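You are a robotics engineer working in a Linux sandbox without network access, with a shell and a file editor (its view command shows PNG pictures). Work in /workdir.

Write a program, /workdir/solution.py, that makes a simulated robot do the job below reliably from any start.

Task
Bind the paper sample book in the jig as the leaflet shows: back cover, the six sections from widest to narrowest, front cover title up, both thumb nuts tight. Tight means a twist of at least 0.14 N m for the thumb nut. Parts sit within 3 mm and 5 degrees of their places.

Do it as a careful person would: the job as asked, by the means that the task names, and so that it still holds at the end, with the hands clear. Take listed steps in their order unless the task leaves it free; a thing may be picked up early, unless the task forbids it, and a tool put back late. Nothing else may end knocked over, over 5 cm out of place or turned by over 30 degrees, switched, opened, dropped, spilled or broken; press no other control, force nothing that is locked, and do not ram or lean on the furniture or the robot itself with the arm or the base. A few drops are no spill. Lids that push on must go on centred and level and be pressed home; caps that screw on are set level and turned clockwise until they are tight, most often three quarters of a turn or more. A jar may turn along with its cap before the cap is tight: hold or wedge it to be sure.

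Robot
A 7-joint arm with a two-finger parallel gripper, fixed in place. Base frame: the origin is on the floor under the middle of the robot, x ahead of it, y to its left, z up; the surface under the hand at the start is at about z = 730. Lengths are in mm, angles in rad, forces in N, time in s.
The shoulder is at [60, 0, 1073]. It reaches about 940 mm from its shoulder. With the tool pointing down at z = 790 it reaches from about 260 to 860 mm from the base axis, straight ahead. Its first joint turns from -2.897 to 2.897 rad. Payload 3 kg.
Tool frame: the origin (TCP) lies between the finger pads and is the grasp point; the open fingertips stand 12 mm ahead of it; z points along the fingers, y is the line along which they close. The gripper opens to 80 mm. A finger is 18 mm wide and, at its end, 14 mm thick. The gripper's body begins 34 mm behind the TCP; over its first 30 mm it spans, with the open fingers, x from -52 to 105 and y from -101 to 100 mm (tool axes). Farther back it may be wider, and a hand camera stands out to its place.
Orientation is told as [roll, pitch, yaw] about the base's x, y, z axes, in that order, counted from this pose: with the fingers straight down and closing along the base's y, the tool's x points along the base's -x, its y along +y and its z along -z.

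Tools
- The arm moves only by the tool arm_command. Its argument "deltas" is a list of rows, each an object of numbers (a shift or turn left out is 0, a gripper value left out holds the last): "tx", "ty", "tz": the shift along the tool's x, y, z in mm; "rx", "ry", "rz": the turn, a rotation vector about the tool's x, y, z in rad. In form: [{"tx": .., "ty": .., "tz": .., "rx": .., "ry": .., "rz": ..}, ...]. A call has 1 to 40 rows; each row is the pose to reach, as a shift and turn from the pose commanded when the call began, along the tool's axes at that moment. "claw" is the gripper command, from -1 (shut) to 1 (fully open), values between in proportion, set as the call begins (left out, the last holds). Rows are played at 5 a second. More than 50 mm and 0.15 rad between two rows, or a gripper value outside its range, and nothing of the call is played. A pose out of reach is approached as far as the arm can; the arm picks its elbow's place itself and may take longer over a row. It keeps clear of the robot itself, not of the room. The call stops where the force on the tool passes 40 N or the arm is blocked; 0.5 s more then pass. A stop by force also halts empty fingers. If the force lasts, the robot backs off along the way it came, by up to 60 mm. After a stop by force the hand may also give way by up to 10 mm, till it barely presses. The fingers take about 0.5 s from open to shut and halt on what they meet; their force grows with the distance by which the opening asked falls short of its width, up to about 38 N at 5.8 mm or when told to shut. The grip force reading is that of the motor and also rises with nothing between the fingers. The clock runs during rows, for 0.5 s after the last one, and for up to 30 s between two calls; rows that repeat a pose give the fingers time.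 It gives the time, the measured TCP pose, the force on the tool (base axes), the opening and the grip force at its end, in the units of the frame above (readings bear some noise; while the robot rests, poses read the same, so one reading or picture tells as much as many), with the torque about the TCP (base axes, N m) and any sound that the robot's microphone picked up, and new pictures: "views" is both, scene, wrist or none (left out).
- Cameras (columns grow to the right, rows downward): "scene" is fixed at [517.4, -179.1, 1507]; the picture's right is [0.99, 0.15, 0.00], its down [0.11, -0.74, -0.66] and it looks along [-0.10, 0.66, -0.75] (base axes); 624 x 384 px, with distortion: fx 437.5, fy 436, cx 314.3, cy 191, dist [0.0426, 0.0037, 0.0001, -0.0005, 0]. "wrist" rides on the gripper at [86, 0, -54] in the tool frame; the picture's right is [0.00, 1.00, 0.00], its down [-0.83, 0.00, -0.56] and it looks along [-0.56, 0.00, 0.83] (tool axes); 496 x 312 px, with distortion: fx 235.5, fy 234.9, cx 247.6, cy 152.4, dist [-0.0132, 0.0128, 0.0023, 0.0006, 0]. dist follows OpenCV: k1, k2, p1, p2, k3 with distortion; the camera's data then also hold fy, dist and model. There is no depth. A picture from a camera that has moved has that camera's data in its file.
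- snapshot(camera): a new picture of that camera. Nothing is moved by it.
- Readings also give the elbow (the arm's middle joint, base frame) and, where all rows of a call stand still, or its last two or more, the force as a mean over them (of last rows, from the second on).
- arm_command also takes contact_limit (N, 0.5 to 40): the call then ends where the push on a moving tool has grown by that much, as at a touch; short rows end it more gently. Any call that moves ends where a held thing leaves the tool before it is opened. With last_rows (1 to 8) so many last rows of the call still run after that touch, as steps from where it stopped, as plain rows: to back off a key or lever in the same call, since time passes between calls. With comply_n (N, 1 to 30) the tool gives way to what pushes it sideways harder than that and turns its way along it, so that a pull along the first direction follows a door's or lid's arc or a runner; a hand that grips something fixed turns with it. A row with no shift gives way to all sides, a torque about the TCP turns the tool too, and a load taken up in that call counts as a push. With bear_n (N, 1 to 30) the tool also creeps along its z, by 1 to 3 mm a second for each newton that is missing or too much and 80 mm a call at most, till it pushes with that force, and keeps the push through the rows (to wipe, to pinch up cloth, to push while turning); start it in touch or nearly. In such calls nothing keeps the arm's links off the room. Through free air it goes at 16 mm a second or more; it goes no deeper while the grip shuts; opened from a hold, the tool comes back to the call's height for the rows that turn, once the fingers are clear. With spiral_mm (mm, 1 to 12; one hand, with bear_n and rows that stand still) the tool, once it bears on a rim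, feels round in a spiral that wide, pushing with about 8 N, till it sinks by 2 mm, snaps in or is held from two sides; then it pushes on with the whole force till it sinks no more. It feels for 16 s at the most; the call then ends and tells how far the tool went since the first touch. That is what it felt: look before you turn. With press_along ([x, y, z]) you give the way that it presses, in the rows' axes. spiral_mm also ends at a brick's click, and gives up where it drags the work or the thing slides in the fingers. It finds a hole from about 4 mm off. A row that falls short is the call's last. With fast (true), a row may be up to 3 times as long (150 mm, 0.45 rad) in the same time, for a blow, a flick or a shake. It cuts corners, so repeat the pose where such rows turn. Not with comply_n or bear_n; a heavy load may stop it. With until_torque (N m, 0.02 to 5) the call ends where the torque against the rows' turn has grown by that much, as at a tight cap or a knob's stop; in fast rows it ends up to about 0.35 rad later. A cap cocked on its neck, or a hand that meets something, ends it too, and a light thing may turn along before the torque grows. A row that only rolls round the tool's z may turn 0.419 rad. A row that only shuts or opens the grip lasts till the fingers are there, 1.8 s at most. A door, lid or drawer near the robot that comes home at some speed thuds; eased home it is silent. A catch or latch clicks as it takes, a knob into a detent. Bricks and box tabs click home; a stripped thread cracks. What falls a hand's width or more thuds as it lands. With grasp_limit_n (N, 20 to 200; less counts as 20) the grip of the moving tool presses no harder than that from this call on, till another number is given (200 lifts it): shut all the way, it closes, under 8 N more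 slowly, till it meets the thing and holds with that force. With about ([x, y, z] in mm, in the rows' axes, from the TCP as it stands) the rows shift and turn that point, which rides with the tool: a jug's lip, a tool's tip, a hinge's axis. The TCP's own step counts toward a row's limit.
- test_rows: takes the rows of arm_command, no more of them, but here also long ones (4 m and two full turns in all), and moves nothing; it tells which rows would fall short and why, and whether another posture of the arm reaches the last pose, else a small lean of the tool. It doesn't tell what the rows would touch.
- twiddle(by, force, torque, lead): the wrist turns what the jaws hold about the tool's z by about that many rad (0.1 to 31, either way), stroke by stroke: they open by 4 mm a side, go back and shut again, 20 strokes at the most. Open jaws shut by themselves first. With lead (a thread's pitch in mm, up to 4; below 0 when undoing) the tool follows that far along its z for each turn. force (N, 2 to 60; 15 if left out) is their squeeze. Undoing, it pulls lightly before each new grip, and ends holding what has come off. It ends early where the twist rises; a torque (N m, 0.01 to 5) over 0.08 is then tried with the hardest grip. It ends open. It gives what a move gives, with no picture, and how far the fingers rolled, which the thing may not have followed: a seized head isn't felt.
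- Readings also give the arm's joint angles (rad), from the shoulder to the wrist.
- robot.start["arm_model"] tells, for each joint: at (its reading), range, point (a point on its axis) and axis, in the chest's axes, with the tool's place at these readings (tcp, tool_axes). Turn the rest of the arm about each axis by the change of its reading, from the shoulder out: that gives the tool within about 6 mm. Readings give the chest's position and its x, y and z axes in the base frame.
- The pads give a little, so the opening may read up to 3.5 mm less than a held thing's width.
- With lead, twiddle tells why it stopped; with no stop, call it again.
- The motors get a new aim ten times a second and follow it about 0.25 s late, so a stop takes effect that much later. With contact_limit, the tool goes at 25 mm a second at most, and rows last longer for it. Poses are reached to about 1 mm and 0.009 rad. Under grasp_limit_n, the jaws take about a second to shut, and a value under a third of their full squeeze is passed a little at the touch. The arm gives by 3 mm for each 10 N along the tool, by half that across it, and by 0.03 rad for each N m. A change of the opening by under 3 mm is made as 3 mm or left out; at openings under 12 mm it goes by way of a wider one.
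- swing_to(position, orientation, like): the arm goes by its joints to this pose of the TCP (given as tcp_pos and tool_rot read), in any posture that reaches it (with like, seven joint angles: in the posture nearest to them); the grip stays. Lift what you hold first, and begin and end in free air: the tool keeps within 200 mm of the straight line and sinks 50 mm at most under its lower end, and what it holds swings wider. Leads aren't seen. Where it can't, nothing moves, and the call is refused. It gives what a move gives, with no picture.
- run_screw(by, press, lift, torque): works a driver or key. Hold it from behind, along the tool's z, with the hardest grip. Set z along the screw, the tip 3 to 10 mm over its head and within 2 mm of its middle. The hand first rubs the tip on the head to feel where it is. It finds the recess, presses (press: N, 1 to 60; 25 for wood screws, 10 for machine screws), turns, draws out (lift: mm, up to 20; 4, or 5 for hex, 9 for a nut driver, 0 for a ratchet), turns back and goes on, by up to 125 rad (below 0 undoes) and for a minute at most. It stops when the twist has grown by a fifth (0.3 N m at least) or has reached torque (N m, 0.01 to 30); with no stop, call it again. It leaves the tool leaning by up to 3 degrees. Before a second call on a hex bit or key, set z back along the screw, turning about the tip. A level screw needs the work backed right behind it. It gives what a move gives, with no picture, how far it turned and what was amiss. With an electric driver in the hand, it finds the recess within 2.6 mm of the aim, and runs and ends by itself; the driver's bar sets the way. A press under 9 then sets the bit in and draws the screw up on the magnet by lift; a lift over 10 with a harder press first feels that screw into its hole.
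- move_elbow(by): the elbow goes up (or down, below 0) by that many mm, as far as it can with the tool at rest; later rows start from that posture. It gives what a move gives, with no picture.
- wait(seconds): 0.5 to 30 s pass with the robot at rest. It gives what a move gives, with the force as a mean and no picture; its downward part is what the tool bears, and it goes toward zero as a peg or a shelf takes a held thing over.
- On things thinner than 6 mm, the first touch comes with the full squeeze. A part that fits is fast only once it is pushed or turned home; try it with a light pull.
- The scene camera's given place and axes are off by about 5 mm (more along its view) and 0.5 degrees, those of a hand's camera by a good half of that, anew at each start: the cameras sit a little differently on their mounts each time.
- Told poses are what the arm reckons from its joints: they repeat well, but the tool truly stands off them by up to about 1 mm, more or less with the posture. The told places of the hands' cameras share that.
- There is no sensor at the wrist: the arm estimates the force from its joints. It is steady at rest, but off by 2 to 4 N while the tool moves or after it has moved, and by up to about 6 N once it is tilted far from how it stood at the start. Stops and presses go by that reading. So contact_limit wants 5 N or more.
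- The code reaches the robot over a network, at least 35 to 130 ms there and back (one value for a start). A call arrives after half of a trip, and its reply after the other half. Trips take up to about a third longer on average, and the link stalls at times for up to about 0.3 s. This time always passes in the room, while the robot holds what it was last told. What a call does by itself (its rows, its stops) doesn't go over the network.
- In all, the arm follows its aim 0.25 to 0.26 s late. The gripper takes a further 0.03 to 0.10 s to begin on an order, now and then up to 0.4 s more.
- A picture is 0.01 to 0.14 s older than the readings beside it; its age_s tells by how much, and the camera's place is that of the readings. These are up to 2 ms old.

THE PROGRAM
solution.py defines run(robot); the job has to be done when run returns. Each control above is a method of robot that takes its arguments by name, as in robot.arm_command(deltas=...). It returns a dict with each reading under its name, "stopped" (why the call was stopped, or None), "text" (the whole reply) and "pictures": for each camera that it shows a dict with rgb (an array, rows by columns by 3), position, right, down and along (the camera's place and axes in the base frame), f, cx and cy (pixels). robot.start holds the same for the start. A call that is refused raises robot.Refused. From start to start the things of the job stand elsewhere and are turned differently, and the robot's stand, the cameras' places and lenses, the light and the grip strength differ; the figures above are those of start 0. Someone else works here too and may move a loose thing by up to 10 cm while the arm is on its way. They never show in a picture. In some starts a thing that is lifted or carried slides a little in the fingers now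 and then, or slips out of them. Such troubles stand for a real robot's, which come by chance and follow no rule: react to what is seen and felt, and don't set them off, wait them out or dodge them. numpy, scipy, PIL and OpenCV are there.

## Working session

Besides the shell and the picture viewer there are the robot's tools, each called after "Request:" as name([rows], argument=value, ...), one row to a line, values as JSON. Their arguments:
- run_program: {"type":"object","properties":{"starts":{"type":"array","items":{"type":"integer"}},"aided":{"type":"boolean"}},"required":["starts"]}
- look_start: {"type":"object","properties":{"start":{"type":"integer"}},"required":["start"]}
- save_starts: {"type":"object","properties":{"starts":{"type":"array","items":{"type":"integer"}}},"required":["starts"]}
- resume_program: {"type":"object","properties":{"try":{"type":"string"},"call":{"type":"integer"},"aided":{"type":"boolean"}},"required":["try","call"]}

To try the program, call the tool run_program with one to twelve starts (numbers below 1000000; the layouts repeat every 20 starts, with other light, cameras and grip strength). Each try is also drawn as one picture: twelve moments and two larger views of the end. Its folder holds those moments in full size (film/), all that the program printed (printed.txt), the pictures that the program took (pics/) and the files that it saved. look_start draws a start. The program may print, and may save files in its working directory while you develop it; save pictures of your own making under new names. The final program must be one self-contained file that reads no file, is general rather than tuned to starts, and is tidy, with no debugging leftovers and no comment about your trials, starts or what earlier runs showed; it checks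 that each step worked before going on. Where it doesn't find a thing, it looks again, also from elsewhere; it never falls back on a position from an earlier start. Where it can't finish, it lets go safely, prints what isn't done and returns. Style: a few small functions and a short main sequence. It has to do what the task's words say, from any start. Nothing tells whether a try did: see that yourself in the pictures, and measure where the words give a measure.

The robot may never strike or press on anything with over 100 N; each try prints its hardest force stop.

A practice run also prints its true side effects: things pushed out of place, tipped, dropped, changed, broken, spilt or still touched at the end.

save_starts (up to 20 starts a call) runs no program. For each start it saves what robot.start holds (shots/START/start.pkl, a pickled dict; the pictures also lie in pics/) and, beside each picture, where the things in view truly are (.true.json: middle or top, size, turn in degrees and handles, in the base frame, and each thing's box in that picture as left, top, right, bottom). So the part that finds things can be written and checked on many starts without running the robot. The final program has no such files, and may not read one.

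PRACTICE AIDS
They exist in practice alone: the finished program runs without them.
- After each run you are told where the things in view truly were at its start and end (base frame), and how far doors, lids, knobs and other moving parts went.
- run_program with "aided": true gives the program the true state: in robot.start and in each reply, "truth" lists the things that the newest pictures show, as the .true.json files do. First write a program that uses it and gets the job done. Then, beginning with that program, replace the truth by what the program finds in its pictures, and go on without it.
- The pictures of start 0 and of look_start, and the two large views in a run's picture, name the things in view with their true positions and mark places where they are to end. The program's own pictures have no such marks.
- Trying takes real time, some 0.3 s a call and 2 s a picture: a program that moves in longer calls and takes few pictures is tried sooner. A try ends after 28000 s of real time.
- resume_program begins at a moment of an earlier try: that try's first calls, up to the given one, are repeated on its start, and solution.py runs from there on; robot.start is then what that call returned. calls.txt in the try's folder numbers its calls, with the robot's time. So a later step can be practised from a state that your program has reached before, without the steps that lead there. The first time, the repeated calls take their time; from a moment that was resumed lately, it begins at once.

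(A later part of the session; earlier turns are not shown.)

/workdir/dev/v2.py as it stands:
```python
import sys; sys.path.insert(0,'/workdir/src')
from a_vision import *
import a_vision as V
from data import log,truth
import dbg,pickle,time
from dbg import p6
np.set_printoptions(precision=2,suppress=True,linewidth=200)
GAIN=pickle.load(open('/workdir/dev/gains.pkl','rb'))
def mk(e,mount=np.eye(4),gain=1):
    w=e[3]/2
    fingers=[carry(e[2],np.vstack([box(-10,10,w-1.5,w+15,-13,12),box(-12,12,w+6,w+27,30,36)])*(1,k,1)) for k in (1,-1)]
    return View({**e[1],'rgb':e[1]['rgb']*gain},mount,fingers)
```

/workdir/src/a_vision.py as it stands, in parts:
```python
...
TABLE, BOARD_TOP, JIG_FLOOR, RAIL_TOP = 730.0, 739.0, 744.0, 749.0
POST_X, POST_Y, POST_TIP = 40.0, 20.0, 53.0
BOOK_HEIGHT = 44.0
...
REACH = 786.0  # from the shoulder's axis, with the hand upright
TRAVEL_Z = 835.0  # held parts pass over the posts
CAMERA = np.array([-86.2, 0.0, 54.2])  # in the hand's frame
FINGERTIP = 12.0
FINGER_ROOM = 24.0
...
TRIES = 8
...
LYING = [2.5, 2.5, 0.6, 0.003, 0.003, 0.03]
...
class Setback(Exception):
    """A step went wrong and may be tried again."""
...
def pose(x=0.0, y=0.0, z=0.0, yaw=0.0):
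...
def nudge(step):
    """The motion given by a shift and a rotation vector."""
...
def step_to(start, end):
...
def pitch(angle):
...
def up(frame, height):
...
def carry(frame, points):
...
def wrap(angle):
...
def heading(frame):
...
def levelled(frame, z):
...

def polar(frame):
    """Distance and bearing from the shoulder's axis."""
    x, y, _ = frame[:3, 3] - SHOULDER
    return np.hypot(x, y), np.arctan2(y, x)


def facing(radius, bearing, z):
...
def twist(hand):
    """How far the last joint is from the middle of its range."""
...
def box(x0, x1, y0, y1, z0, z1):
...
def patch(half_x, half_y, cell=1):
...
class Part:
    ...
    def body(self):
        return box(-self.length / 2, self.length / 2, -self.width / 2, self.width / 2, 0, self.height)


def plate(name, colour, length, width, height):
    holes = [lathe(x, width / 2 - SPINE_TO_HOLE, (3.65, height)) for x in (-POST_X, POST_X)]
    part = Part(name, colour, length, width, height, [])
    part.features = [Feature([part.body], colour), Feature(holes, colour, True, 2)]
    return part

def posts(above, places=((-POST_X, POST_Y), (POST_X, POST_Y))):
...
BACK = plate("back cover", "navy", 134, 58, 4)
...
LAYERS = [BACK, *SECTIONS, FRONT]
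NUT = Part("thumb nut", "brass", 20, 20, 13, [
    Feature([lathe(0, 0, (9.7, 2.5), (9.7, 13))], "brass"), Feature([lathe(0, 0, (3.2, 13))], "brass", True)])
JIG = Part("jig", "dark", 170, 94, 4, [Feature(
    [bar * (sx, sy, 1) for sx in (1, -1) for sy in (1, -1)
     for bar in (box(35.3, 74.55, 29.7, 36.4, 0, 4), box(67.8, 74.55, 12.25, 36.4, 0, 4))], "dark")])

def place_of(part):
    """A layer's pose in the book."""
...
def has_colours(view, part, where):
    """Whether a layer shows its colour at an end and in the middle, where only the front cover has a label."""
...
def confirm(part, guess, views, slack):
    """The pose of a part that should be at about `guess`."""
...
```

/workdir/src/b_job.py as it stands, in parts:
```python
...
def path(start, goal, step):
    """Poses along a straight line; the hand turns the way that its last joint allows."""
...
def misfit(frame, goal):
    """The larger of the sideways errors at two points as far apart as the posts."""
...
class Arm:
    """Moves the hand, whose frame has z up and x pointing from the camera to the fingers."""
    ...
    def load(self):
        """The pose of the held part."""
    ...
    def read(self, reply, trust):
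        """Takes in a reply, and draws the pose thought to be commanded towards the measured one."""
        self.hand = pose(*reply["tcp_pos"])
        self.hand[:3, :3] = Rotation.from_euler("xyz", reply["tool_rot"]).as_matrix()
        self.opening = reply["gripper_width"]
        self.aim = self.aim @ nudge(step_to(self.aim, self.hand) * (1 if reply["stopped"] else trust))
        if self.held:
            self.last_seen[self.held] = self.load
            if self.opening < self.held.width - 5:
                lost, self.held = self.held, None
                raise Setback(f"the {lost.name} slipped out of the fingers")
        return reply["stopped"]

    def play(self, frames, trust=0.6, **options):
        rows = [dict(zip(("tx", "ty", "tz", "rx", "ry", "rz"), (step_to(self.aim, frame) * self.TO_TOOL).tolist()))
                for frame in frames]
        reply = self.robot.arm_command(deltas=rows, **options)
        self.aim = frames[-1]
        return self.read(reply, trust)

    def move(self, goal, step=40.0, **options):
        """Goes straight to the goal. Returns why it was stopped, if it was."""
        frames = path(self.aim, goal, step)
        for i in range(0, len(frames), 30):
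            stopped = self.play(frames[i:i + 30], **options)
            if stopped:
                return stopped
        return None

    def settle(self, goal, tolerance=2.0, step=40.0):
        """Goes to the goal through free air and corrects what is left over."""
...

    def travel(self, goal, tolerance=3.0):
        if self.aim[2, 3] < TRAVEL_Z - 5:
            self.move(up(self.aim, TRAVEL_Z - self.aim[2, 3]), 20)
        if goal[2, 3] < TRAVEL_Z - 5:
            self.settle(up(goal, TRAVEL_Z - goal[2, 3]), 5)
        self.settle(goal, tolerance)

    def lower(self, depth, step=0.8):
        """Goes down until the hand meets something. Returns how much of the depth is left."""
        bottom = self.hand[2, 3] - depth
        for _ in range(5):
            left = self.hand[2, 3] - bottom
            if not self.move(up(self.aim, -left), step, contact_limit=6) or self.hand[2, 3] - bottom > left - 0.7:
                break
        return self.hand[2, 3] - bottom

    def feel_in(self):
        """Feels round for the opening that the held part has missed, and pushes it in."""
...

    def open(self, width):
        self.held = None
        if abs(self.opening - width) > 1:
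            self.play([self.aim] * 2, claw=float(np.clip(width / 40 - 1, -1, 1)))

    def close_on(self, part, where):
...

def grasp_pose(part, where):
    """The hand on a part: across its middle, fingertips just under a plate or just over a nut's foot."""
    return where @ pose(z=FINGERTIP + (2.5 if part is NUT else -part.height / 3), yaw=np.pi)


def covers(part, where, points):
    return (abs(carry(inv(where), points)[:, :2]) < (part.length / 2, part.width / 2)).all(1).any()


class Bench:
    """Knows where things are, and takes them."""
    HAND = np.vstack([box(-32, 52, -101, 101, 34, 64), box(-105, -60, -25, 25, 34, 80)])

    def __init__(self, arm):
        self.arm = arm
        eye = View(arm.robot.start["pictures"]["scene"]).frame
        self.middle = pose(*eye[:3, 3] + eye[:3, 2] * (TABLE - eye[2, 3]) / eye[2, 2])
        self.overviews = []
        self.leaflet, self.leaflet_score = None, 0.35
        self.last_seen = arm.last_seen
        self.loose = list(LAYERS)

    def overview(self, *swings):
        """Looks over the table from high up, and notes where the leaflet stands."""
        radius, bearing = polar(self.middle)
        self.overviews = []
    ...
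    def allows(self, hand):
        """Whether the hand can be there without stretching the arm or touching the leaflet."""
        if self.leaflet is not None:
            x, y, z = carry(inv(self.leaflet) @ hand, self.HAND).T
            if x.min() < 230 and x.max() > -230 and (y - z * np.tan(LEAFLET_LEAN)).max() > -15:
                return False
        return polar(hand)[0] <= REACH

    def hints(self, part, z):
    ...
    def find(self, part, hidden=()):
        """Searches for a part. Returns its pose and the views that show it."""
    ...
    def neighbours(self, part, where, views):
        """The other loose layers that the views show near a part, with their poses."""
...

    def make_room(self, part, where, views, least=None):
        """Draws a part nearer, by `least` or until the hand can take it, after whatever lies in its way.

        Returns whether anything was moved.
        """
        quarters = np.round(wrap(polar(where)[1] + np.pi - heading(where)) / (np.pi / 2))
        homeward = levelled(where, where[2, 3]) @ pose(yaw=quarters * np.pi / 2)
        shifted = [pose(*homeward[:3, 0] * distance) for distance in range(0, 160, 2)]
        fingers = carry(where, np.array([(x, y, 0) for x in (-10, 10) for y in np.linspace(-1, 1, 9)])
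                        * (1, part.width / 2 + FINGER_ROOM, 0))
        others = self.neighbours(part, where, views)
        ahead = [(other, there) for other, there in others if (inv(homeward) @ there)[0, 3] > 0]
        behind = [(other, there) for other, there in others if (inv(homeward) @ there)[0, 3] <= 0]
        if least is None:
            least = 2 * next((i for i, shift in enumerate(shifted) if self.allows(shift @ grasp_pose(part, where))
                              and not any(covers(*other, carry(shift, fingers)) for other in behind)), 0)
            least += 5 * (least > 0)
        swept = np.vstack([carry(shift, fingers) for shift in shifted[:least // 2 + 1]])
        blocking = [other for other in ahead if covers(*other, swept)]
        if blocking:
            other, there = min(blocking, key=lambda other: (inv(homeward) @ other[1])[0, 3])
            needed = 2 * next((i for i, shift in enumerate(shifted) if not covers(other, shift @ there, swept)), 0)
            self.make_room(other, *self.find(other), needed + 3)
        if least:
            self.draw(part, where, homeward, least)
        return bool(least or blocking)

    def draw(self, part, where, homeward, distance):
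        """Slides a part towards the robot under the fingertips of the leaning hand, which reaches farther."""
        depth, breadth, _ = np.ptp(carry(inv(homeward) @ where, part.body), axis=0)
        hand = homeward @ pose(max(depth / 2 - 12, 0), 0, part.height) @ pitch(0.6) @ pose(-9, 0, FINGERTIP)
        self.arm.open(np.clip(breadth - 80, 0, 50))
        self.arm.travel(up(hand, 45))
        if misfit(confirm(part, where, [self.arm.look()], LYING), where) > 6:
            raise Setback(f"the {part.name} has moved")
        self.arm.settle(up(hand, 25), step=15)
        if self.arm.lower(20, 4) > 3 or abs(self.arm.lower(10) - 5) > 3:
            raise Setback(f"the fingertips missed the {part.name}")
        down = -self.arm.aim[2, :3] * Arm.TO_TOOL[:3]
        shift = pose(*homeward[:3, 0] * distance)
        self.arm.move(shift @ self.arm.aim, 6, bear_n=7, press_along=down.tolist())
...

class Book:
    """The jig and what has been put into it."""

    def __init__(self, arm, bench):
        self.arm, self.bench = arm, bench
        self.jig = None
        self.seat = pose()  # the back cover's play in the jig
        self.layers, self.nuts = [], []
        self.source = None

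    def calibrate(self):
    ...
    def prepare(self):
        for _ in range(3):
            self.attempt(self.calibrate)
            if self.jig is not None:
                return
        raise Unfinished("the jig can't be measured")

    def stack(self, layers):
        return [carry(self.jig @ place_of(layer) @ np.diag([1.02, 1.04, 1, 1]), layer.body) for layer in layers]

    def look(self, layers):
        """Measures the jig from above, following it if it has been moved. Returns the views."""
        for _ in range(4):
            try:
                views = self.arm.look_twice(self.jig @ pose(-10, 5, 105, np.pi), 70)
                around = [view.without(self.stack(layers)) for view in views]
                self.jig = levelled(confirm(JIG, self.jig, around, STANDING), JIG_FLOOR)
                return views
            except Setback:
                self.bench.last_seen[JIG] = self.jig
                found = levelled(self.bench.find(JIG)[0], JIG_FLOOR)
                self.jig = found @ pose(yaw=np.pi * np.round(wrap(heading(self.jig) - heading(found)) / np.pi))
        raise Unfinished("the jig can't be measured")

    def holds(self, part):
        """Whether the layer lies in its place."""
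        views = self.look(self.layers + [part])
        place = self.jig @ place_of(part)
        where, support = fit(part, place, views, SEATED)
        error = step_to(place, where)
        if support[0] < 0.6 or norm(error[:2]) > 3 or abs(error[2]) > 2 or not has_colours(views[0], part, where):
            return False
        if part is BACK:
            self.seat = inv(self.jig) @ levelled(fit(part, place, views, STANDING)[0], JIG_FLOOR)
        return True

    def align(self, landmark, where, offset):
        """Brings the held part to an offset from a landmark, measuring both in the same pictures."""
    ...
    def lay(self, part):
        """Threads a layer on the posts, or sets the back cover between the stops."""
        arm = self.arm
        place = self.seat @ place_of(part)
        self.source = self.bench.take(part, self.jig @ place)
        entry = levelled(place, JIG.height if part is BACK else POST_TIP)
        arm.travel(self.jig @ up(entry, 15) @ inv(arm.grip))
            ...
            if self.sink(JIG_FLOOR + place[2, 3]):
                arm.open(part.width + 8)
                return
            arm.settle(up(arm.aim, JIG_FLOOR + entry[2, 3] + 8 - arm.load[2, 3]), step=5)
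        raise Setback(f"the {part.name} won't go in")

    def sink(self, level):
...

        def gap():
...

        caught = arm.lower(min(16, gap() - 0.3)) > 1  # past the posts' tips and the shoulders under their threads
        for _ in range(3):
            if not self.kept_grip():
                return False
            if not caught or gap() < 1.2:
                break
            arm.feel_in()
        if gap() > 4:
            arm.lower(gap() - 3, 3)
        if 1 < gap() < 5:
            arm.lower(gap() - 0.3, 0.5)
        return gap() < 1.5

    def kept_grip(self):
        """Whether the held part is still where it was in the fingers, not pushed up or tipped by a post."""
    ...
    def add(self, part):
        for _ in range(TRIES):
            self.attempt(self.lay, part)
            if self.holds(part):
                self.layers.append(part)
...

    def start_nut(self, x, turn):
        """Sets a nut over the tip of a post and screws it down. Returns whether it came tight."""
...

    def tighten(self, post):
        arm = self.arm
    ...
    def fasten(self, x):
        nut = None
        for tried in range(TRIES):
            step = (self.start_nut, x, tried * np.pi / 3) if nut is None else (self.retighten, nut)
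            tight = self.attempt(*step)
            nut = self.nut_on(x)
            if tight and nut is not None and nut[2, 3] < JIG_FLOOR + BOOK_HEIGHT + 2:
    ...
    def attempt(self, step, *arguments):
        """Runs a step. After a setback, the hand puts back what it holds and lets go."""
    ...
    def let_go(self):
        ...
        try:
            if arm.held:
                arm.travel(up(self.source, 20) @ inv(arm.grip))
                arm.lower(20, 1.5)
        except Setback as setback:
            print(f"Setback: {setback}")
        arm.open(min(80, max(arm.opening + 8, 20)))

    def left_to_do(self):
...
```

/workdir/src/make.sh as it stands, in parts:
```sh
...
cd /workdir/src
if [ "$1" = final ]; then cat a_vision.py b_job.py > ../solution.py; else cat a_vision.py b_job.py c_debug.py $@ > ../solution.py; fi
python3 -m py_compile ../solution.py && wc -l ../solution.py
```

```bash
cd /workdir/src; cp a_vision.py old/a_013.py; cp b_job.py old/b_013.py; cp c_debug.py old/c_013.py
python3 - <<'E'
s=open('a_vision.py').read()
def rep(a,b):
    global s
    assert s.count(a)>=1,a
    s=s.replace(a,b)
rep('TRAVEL_Z = 835.0','TRAVEL_Z = 830.0')
rep('FINGERTIP = 12.0','FINGERTIP = 12.5')
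rep('''JIG = Part("jig", "dark", 170, 94, 4, [''','''JIG = Part("jig", "dark", 170, 94, 4.5, [''')
rep('box(35.3, 74.55, 29.7, 36.4, 0, 4), box(67.8, 74.55, 12.25, 36.4, 0, 4)','box(35.3, 74.55, 29.7, 36.4, 0.5, 4.5), box(67.8, 74.55, 12.25, 36.4, 0.5, 4.5)')
rep('''def polar(frame):''','''def tilt(frame):
    return norm(frame[:2, 2])


def polar(frame):''')
rep('''        return box(-self.length / 2, self.length / 2, -self.width / 2, self.width / 2, 0, self.height)
''','''        return box(-self.length / 2, self.length / 2, -self.width / 2, self.width / 2, 0, self.height)

    @property
    def top(self):
        """Points all over the top face."""
        x, y = np.meshgrid(*[np.linspace(-size / 2, size / 2, int(size / 8) + 2) for size in (self.length, self.width)])
        return np.c_[x.ravel(), y.ravel(), np.full(x.size, 0 if self is JIG else self.height)]
''')
open('a_vision.py','w').write(s)

s=open('b_job.py').read()
rep('''        self.opening = reply["gripper_width"]
''','''        self.opening = reply["gripper_width"]
        self.sag = abs(carry(inv(facing(*polar(self.hand), 0)), np.array(reply["elbow"]))[1])
''')
rep('''        reply = self.robot.arm_command(deltas=rows, **options)
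''','''        try:
            reply = self.robot.arm_command(deltas=rows, **options)
        except self.robot.Refused as refusal:
            raise Setback(refusal) from refusal
''')
rep('''        frames = path(self.aim, goal, step)
        for i in range(0, len(frames), 30):
            stopped = self.play(frames[i:i + 30], **options)
            if stopped:
                return stopped
        return None
''','''        for _ in range(3):
            frames = path(self.aim, goal, step)
            stopped = self.play(frames[:40], **options)
            if stopped or len(frames) <= 40:
                break
        return stopped
''')
rep('''    def travel(self, goal, tolerance=3.0):
        if self.aim[2, 3] < TRAVEL_Z - 5:
            self.move(up(self.aim, TRAVEL_Z - self.aim[2, 3]), 20)
        if goal[2, 3] < TRAVEL_Z - 5:
            self.settle(up(goal, TRAVEL_Z - goal[2, 3]), 5)
        self.settle(goal, tolerance)
''','''    def travel(self, goal, tolerance=3.0):
        """Goes up, across and down, and keeps the elbow from sagging sideways."""
        if self.aim[2, 3] < TRAVEL_Z - 8:
            self.move(up(self.aim, TRAVEL_Z - self.aim[2, 3]), 20)
        if self.sag > 70:
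            self.read(self.robot.move_elbow(by=300), 0.6)
        if goal[2, 3] < TRAVEL_Z - 8:
            self.settle(up(goal, TRAVEL_Z - goal[2, 3]), 5)
        self.settle(goal, tolerance)
''')
rep('''    def open(self, width):
        self.held = None
        if abs(self.opening - width) > 1:
            self.play([self.aim] * 2, claw''','''    def open(self, width, rise=0.0):
        self.held = None
        if abs(self.opening - width) > 1:
            self.play([up(self.aim, rise)] * 2, claw''')
i=s.index('def grasp_pose('); j=s.index('def covers(')
s=s[:i]+'''def grasp_pose(part, where, along=0.0, turn=0.0, lean=0.0):
    """The hand across a part, with the fingertips just under a plate or just over a nut's foot."""
    tips = 2.5 if part is NUT else 1 - part.height / 2
    return where @ pose(along, 0, tips + 9 * abs(np.sin(lean)), np.pi + turn) @ pitch(lean) @ pose(z=FINGERTIP)


'''+s[j:]
rep('''    HAND = np.vstack([box(-32, 52, -101, 101, 34, 64), box(-105, -60, -25, 25, 34, 80)])
''','''    HAND = [box(-31, 31, -101, 101, 34, 64), box(-62, 52, -55, 55, 50, 80), box(-105, -62, -28, 28, 34, 80)]
''')
rep('''        self.loose = list(LAYERS)
''','''        self.loose = list(LAYERS)
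        self.standing = np.zeros((0, 3))  # points on the jig and the book
        self.rest = None  # a flat, free place to set a part down
        self.blocked = []  # hand poses at which the fingers met something
''')
rep('carry(inv(self.leaflet) @ hand, self.HAND).T','carry(inv(self.leaflet) @ hand, np.vstack(self.HAND)).T')
rep('''        return polar(hand)[0] <= REACH
''','''        return polar(hand @ pose(z=200))[0] <= REACH

    def fits(self, hand, opening, part):
        """Whether the hand, at a part, keeps clear of the table and of all else that is known."""
        others = [carry(self.last_seen[o], o.top) for o in self.loose if o is not part and o in self.last_seen]
        table = patch(110, 110, 5).reshape(-1, 3) + (*hand[:2, 3], TABLE)
        points = carry(inv(hand), np.vstack([self.standing, table, *others]))
        fingers = [box(-11, 11, opening / 2 - 1, opening / 2 + 15, 3.5 - FINGERTIP, 34) * (1, s, 1) for s in (1, -1)]
        touches = [((points > solid.min(0)) & (points < solid.max(0) + (0, 0, 99))).all(1).any()
                   for solid in self.HAND + fingers]
        return self.allows(hand) and abs(twist(hand)) < 2.6 and not any(touches)
''')
i=s.index('    def make_room('); j=s.index('class Book:')
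s=s[:i]+'''    def make_room(self, part, where, views, least=None):
        """Draws a part nearer, by `least` or until the hand can take it, after whatever lies in its way.

        Returns whether anything was moved.
        """
        yaw = wrap(polar(where)[1] + np.pi - heading(where))
        yaw = np.copysign(np.pi / 2, yaw) if abs(np.sin(yaw)) > 0.45 else yaw  # along the rails, if it can be
        homeward = levelled(where, where[2, 3]) @ pose(yaw=yaw)
        shifted = [pose(*homeward[:3, 0] * distance) for distance in range(0, 160, 2)]
        fingers = carry(where, np.array([(x, y, 0) for x in (-10, 10) for y in np.linspace(-1, 1, 9)])
                        * (1, part.width / 2 + FINGER_ROOM, 0))
        others = self.neighbours(part, where, views) if abs(where[2, 3] - RAIL_TOP) + 50 * tilt(where) < 3 else []
        ahead = [(other, there) for other, there in others if (inv(homeward) @ there)[0, 3] > 0]
        behind = [(other, there) for other, there in others if (inv(homeward) @ there)[0, 3] <= 0]
        if least is None:
            hand = grasp_pose(part, levelled(where, where[2, 3]))
            least = 2 * next((i for i, shift in enumerate(shifted) if self.allows(shift @ hand)
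                              and not any(covers(*other, carry(shift, fingers)) for other in behind)), 0)
            least += 5 * (least > 0)
        swept = np.vstack([carry(shift, fingers) for shift in shifted[:least // 2 + 1]])
        blocking = [other for other in ahead if covers(*other, swept)]
        if blocking:
            other, there = min(blocking, key=lambda other: (inv(homeward) @ other[1])[0, 3])
            needed = 2 * next((i for i, shift in enumerate(shifted) if not covers(other, shift @ there, swept)), 0)
            self.make_room(other, *self.find(other), needed + 3)
        if least:
            self.draw(part, where, homeward[:3, 0] * least)
        return bool(least or blocking)

    def draw(self, part, where, shift):
        """Slides a part under the fingertips. The hand leans towards the robot if it can, which reaches farther."""
        top = where @ pose(z=part.height)
        across = wrap(2 * (heading(where) - polar(where)[1] - np.pi / 2)) / 2
        turns = (np.clip(across, -0.9, 0.15), *np.arange(-0.4, -6, -0.4))
        hands = [facing(*polar(top), top[2, 3]) @ pose(yaw=np.pi + turn) @ pitch(lean) @ pose(-15 * lean, 0, FINGERTIP)
                 for turn in turns for lean in (0.6, 0.3, 0)]
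        hand = next((h for h in hands if all(self.fits(pose(*shift * k) @ h, 0, part) for k in (0, 1))), hands[0])
        self.arm.travel(up(hand, 55))
        self.arm.open(40 if hand is hands[0] and tilt(where) < 0.03 and part is not NUT else 0)
        if misfit(confirm(part, where, [self.arm.look()], LYING), where) > 6:
            raise Setback(f"the {part.name} has moved")
        self.arm.settle(up(hand, 25), step=15)
        if self.arm.lower(19, 4) > 3 or not 1.5 < self.arm.lower(12) < 11:
            raise Setback(f"the fingertips missed the {part.name}")
        down = -self.arm.aim[2, :3] * Arm.TO_TOOL[:3]
        self.arm.move(pose(*shift) @ self.arm.aim, 6, bear_n=7, press_along=down.tolist())
        self.arm.move(up(self.arm.aim, 20), 10)
        self.last_seen[part] = pose(*shift) @ where
        self.blocked.clear()

    def way_out(self, where):
        """A shift for a part that the fingers can't get round: down its slope, or else off to one side."""
        if tilt(where) > 0.06:
            return np.r_[where[:2, 2] / tilt(where), 0] * 45
        outward = np.sign((inv(where) @ self.middle)[1, 3]) * (1 if self.blocked else -1)
        return np.r_[where[:2, 1], 0] * outward * 25

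    def choose_grasp(self, part, where, target):
        """How to hold a part, as arguments of grasp_pose; across its middle if there is room. None if there is none."""
        turns = np.arange(8) * np.pi / 4 if part is NUT else (0, np.pi)
        turns = sorted(turns, key=lambda turn: max(abs(twist(grasp_pose(part, f, 0, turn))) for f in (where, target)))
        for along in (0,) if part is NUT else (0, 25, -25, 50, -50):
            for lean in (0, 0.3, -0.3, 0.55):
                for turn in turns:
                    hand = grasp_pose(part, where, along, turn, lean)
                    fresh = all(abs(hand[:3, 1] @ other[:3, 1]) < 0.9 or norm(hand[:3, 3] - other[:3, 3]) > 15
                                for other in self.blocked)
                    if fresh and self.fits(hand, part.width + 12, part):
                        return along, turn, lean
        return None

    def pick(self, part, where, grasp):
        arm = self.arm
        arm.travel(up(grasp_pose(part, where, *grasp), 60))
        arm.open(part.width + 12)
        where = confirm(part, where, [arm.look()], [2.5, 2.5, 0.2, 0.001, 0.001, 0.001] if part is NUT else LYING)
        hand = grasp_pose(part, where, *grasp)
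        self.blocked.append(hand)
        arm.settle(hand @ pose(z=14), 0.8, 20)
        if arm.lower(14, 2, hand[:3, 2]) > 1 + 2 * part.height / 3:
            raise Setback(f"the fingers can't get down beside the {part.name}")
        arm.close_on(part, where)
        self.blocked.clear()
        if self.rest is None or tilt(where) < 0.02 and min(abs(where[2, 3] - z) for z in (RAIL_TOP, BOARD_TOP)) < 1.5:
            self.rest = levelled(where, where[2, 3])

    def set_down(self):
        arm = self.arm
        hand = min((self.rest @ pose(yaw=yaw) @ inv(arm.grip) for yaw in (0, np.pi)), key=lambda h: abs(twist(h)))
        arm.travel(up(hand, 20))
        arm.lower(32, 2)
        arm.open(arm.opening + 10, 1.5)

    def take(self, part, target, hidden=()):
        """Picks a part up so that the hand can set it on the target. One that lies awkwardly is first laid better."""
        for _ in range(6):
            where, views = self.find(part, hidden)
            if part is NUT:
                where = where @ pose(yaw=polar(where)[1] - np.pi / 2 - heading(where))
            if self.make_room(part, where, views):
                continue
            grasp = self.choose_grasp(part, where, target)
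            if grasp is None:
                self.draw(part, where, self.way_out(where))
                continue
            self.pick(part, where, grasp)
            along, _, lean = grasp
            if along == lean == 0 and (part is NUT or abs(twist(target @ inv(self.arm.grip))) < 2.6):
                return
            self.set_down()
        raise Setback(f"the {part.name} can't be taken")


'''+s[j:]
rep('''    def lower(self, depth, step=0.8):
        """Goes down until the hand meets something. Returns how much of the depth is left."""
        bottom = self.hand[2, 3] - depth
        for _ in range(5):
            left = self.hand[2, 3] - bottom
            if not self.move(up(self.aim, -left), step, contact_limit=6) or self.hand[2, 3] - bottom > left - 0.7:
                break
        return self.hand[2, 3] - bottom
''','''    def lower(self, depth, step=0.8, axis=np.array([0, 0, 1])):
        """Goes down the axis until the hand meets something. Returns how much of the depth is left."""
        bottom = self.hand[:3, 3] @ axis - depth
        for _ in range(5):
            stopped = self.move(pose(*-depth * axis) @ self.aim, step, contact_limit=6)
            before, depth = depth, self.hand[:3, 3] @ axis - bottom
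            if not stopped or depth > before - 0.7:
                break
        return depth
''')
rep('''        self.layers, self.nuts = [], []
        self.source = None
''','''        self.layers, self.nuts = [], []
''')
rep('''    def look(self, layers):''','''    def fetch(self, part, target, hidden=()):
        """Has the bench take a part, keeping clear of the jig and the book."""
        points = [JIG.top, *JIG.features[0].solids] + [carry(place_of(layer), layer.top) for layer in self.layers]
        points += BACK.features[1].solids if self.layers else []
        self.bench.standing = carry(self.jig, np.vstack(points))
        self.bench.take(part, target, hidden)

    def look(self, layers):''')
rep('''        if support[0] < 0.6 or norm(error[:2]) > 3 or abs(error[2]) > 2 or not has_colours(views[0], part, where):
''','''        raised = abs(carry(nudge(error), part.body) - part.body)[:, 2].max()
        if support[0] < 0.6 or norm(error[:2]) > 3 or raised > 2.4 or not has_colours(views[0], part, where):
''')
rep("self.source = self.bench.take(part, self.jig @ place)","self.fetch(part, self.jig @ place)")
rep("arm.open(part.width + 8)","arm.open(part.width + 8, 1.5)")
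rep("arm.settle(up(arm.aim, JIG_FLOOR + entry[2, 3] + 8 - arm.load[2, 3]), step=5)","arm.move(up(arm.aim, JIG_FLOOR + entry[2, 3] + 8 - arm.load[2, 3]), 5)")
rep('''        caught = arm.lower(min(16, gap() - 0.3)) > 1  # past the posts' tips and the shoulders under their threads
        for _ in range(3):
            if not self.kept_grip():
                return False
            if not caught or gap() < 1.2:
                break
            arm.feel_in()
        if gap() > 4:
            arm.lower(gap() - 3, 3)
        if 1 < gap() < 5:
            arm.lower(gap() - 0.3, 0.5)
        return gap() < 1.5
''','''        caught = arm.lower(min(16, gap() + 0.6)) > 1.8  # past the posts' tips and the shoulders under their threads
        for feel in (True, True, False):
            if not self.kept_grip():
                return False
            if not (feel and caught and gap() > 1.2):
                break
            arm.feel_in()
        if gap() > 5:
            arm.lower(gap() - 3, 3)
        if 1.2 < gap() < 6:
            arm.lower(gap() + 0.6, 0.6)
        return gap() < 1.3
''')
i=s.index('    def start_nut('); j=s.index('    def tighten(')
s=s[:i]+'''    def start_nut(self, x):
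        """Sets a nut over the tip of a post and screws it down. Returns whether it came tight."""
        arm, post = self.arm, self.post(x)
        fastened = [carry(up(self.post(other), BOOK_HEIGHT), NUT.body) for other in self.nuts]
        self.fetch(NUT, post, fastened + self.stack(self.layers))
        post = min((post @ pose(yaw=yaw) for yaw in np.arange(4) * np.pi / 2),
                   key=lambda post: abs(twist(post @ inv(arm.grip)) - 0.4))
        arm.travel(up(post, POST_TIP + 15) @ inv(arm.grip))
        for _ in range(3):
            post = self.align(posts(BOOK_HEIGHT, [(0, 0)]), post, pose(z=POST_TIP + 3))
            arm.lower(9.5, 0.5)
            sunk = JIG_FLOOR + POST_TIP - arm.load[2, 3]
            if 2 < sunk < 5.2:
                return self.tighten(post)
            if sunk <= 2:  # it stands on the tip, which tells how it sits in the fingers
                arm.grip = up(arm.grip, sunk - 0.4)
            arm.move(up(arm.aim, JIG_FLOOR + POST_TIP + 10 - arm.load[2, 3]), 5)
        raise Setback("the nut won't go on its post")

'''+s[j:]
rep('''        for tried in range(TRIES):
            step = (self.start_nut, x, tried * np.pi / 3) if nut is None else (self.retighten, nut)
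            tight = self.attempt(*step)
''','''        for _ in range(TRIES):
            tight = self.attempt(self.start_nut, x) if nut is None else self.attempt(self.retighten, nut)
''')
rep('''            if arm.held:
                arm.travel(up(self.source, 20) @ inv(arm.grip))
                arm.lower(20, 1.5)
        except Setback as setback:
            print(f"Setback: {setback}")
        arm.open(min(80, max(arm.opening + 8, 20)))
''','''            if arm.held:
                return self.bench.set_down()
        except Setback as setback:
            print(f"Setback: {setback}")
        arm.open(min(80, max(arm.opening + 8, 20)))
''')
open('b_job.py','w').write(s)
E
grep -h "fit" /workdir/runs/013_*/trace.txt | head -0; cd /workdir/dev; cat > q6.py <<'E'
from rv import *
for s in (20,26,28,30,33,37):
    vs=views(f'013_start{s}'); F=fits(f'013_start{s}')
    for n,name,g,w,su,hid in F:
        if len(n)==1 and vs[n[0]].held==name:
            d=step_to(g,w)
            if norm(d[:3])>1.6 or norm(d[3:])>0.02: print(s,n,name,np.r_[d[:3],np.degrees(d[3:])],su)
E
python3 q6.py
```

```text
20 [169] green section [ 0.01 -0.23 -0.01 -0.03  1.88  0.12] [0.98 0.54]
20 [237] orange section [ 0.16 -0.71  0.12  0.21  1.65  0.06] [0.99 0.61]
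20 [239] orange section [-0.49  0.17 -0.11 -0.16  3.71 -0.1 ] [0.85 0.71]
20 [296] red section [ 0.02 -0.22  0.82  0.96 -0.77  0.04] [0.88 1.  ]
20 [333] front cover [-1.47  0.35 -0.75  0.42 -0.07  0.09] [0.88 0.48 1.  ]
26 [307] front cover [-1.82 -0.15 -1.09  0.21  0.06  0.07] [0.88 0.54 1.  ]
28 [417] front cover [-1.63 -0.09 -1.    0.17  0.03  0.09] [0.87 0.48 1.  ]
30 [272] pink section [ 0.11 -0.09  0.03  0.44 -1.09 -0.15] [0.99 0.85]
37 [211] orange section [-0.68 -0.33 -3.75 -0.42  0.3   0.12] [0.99 0.9 ]
```

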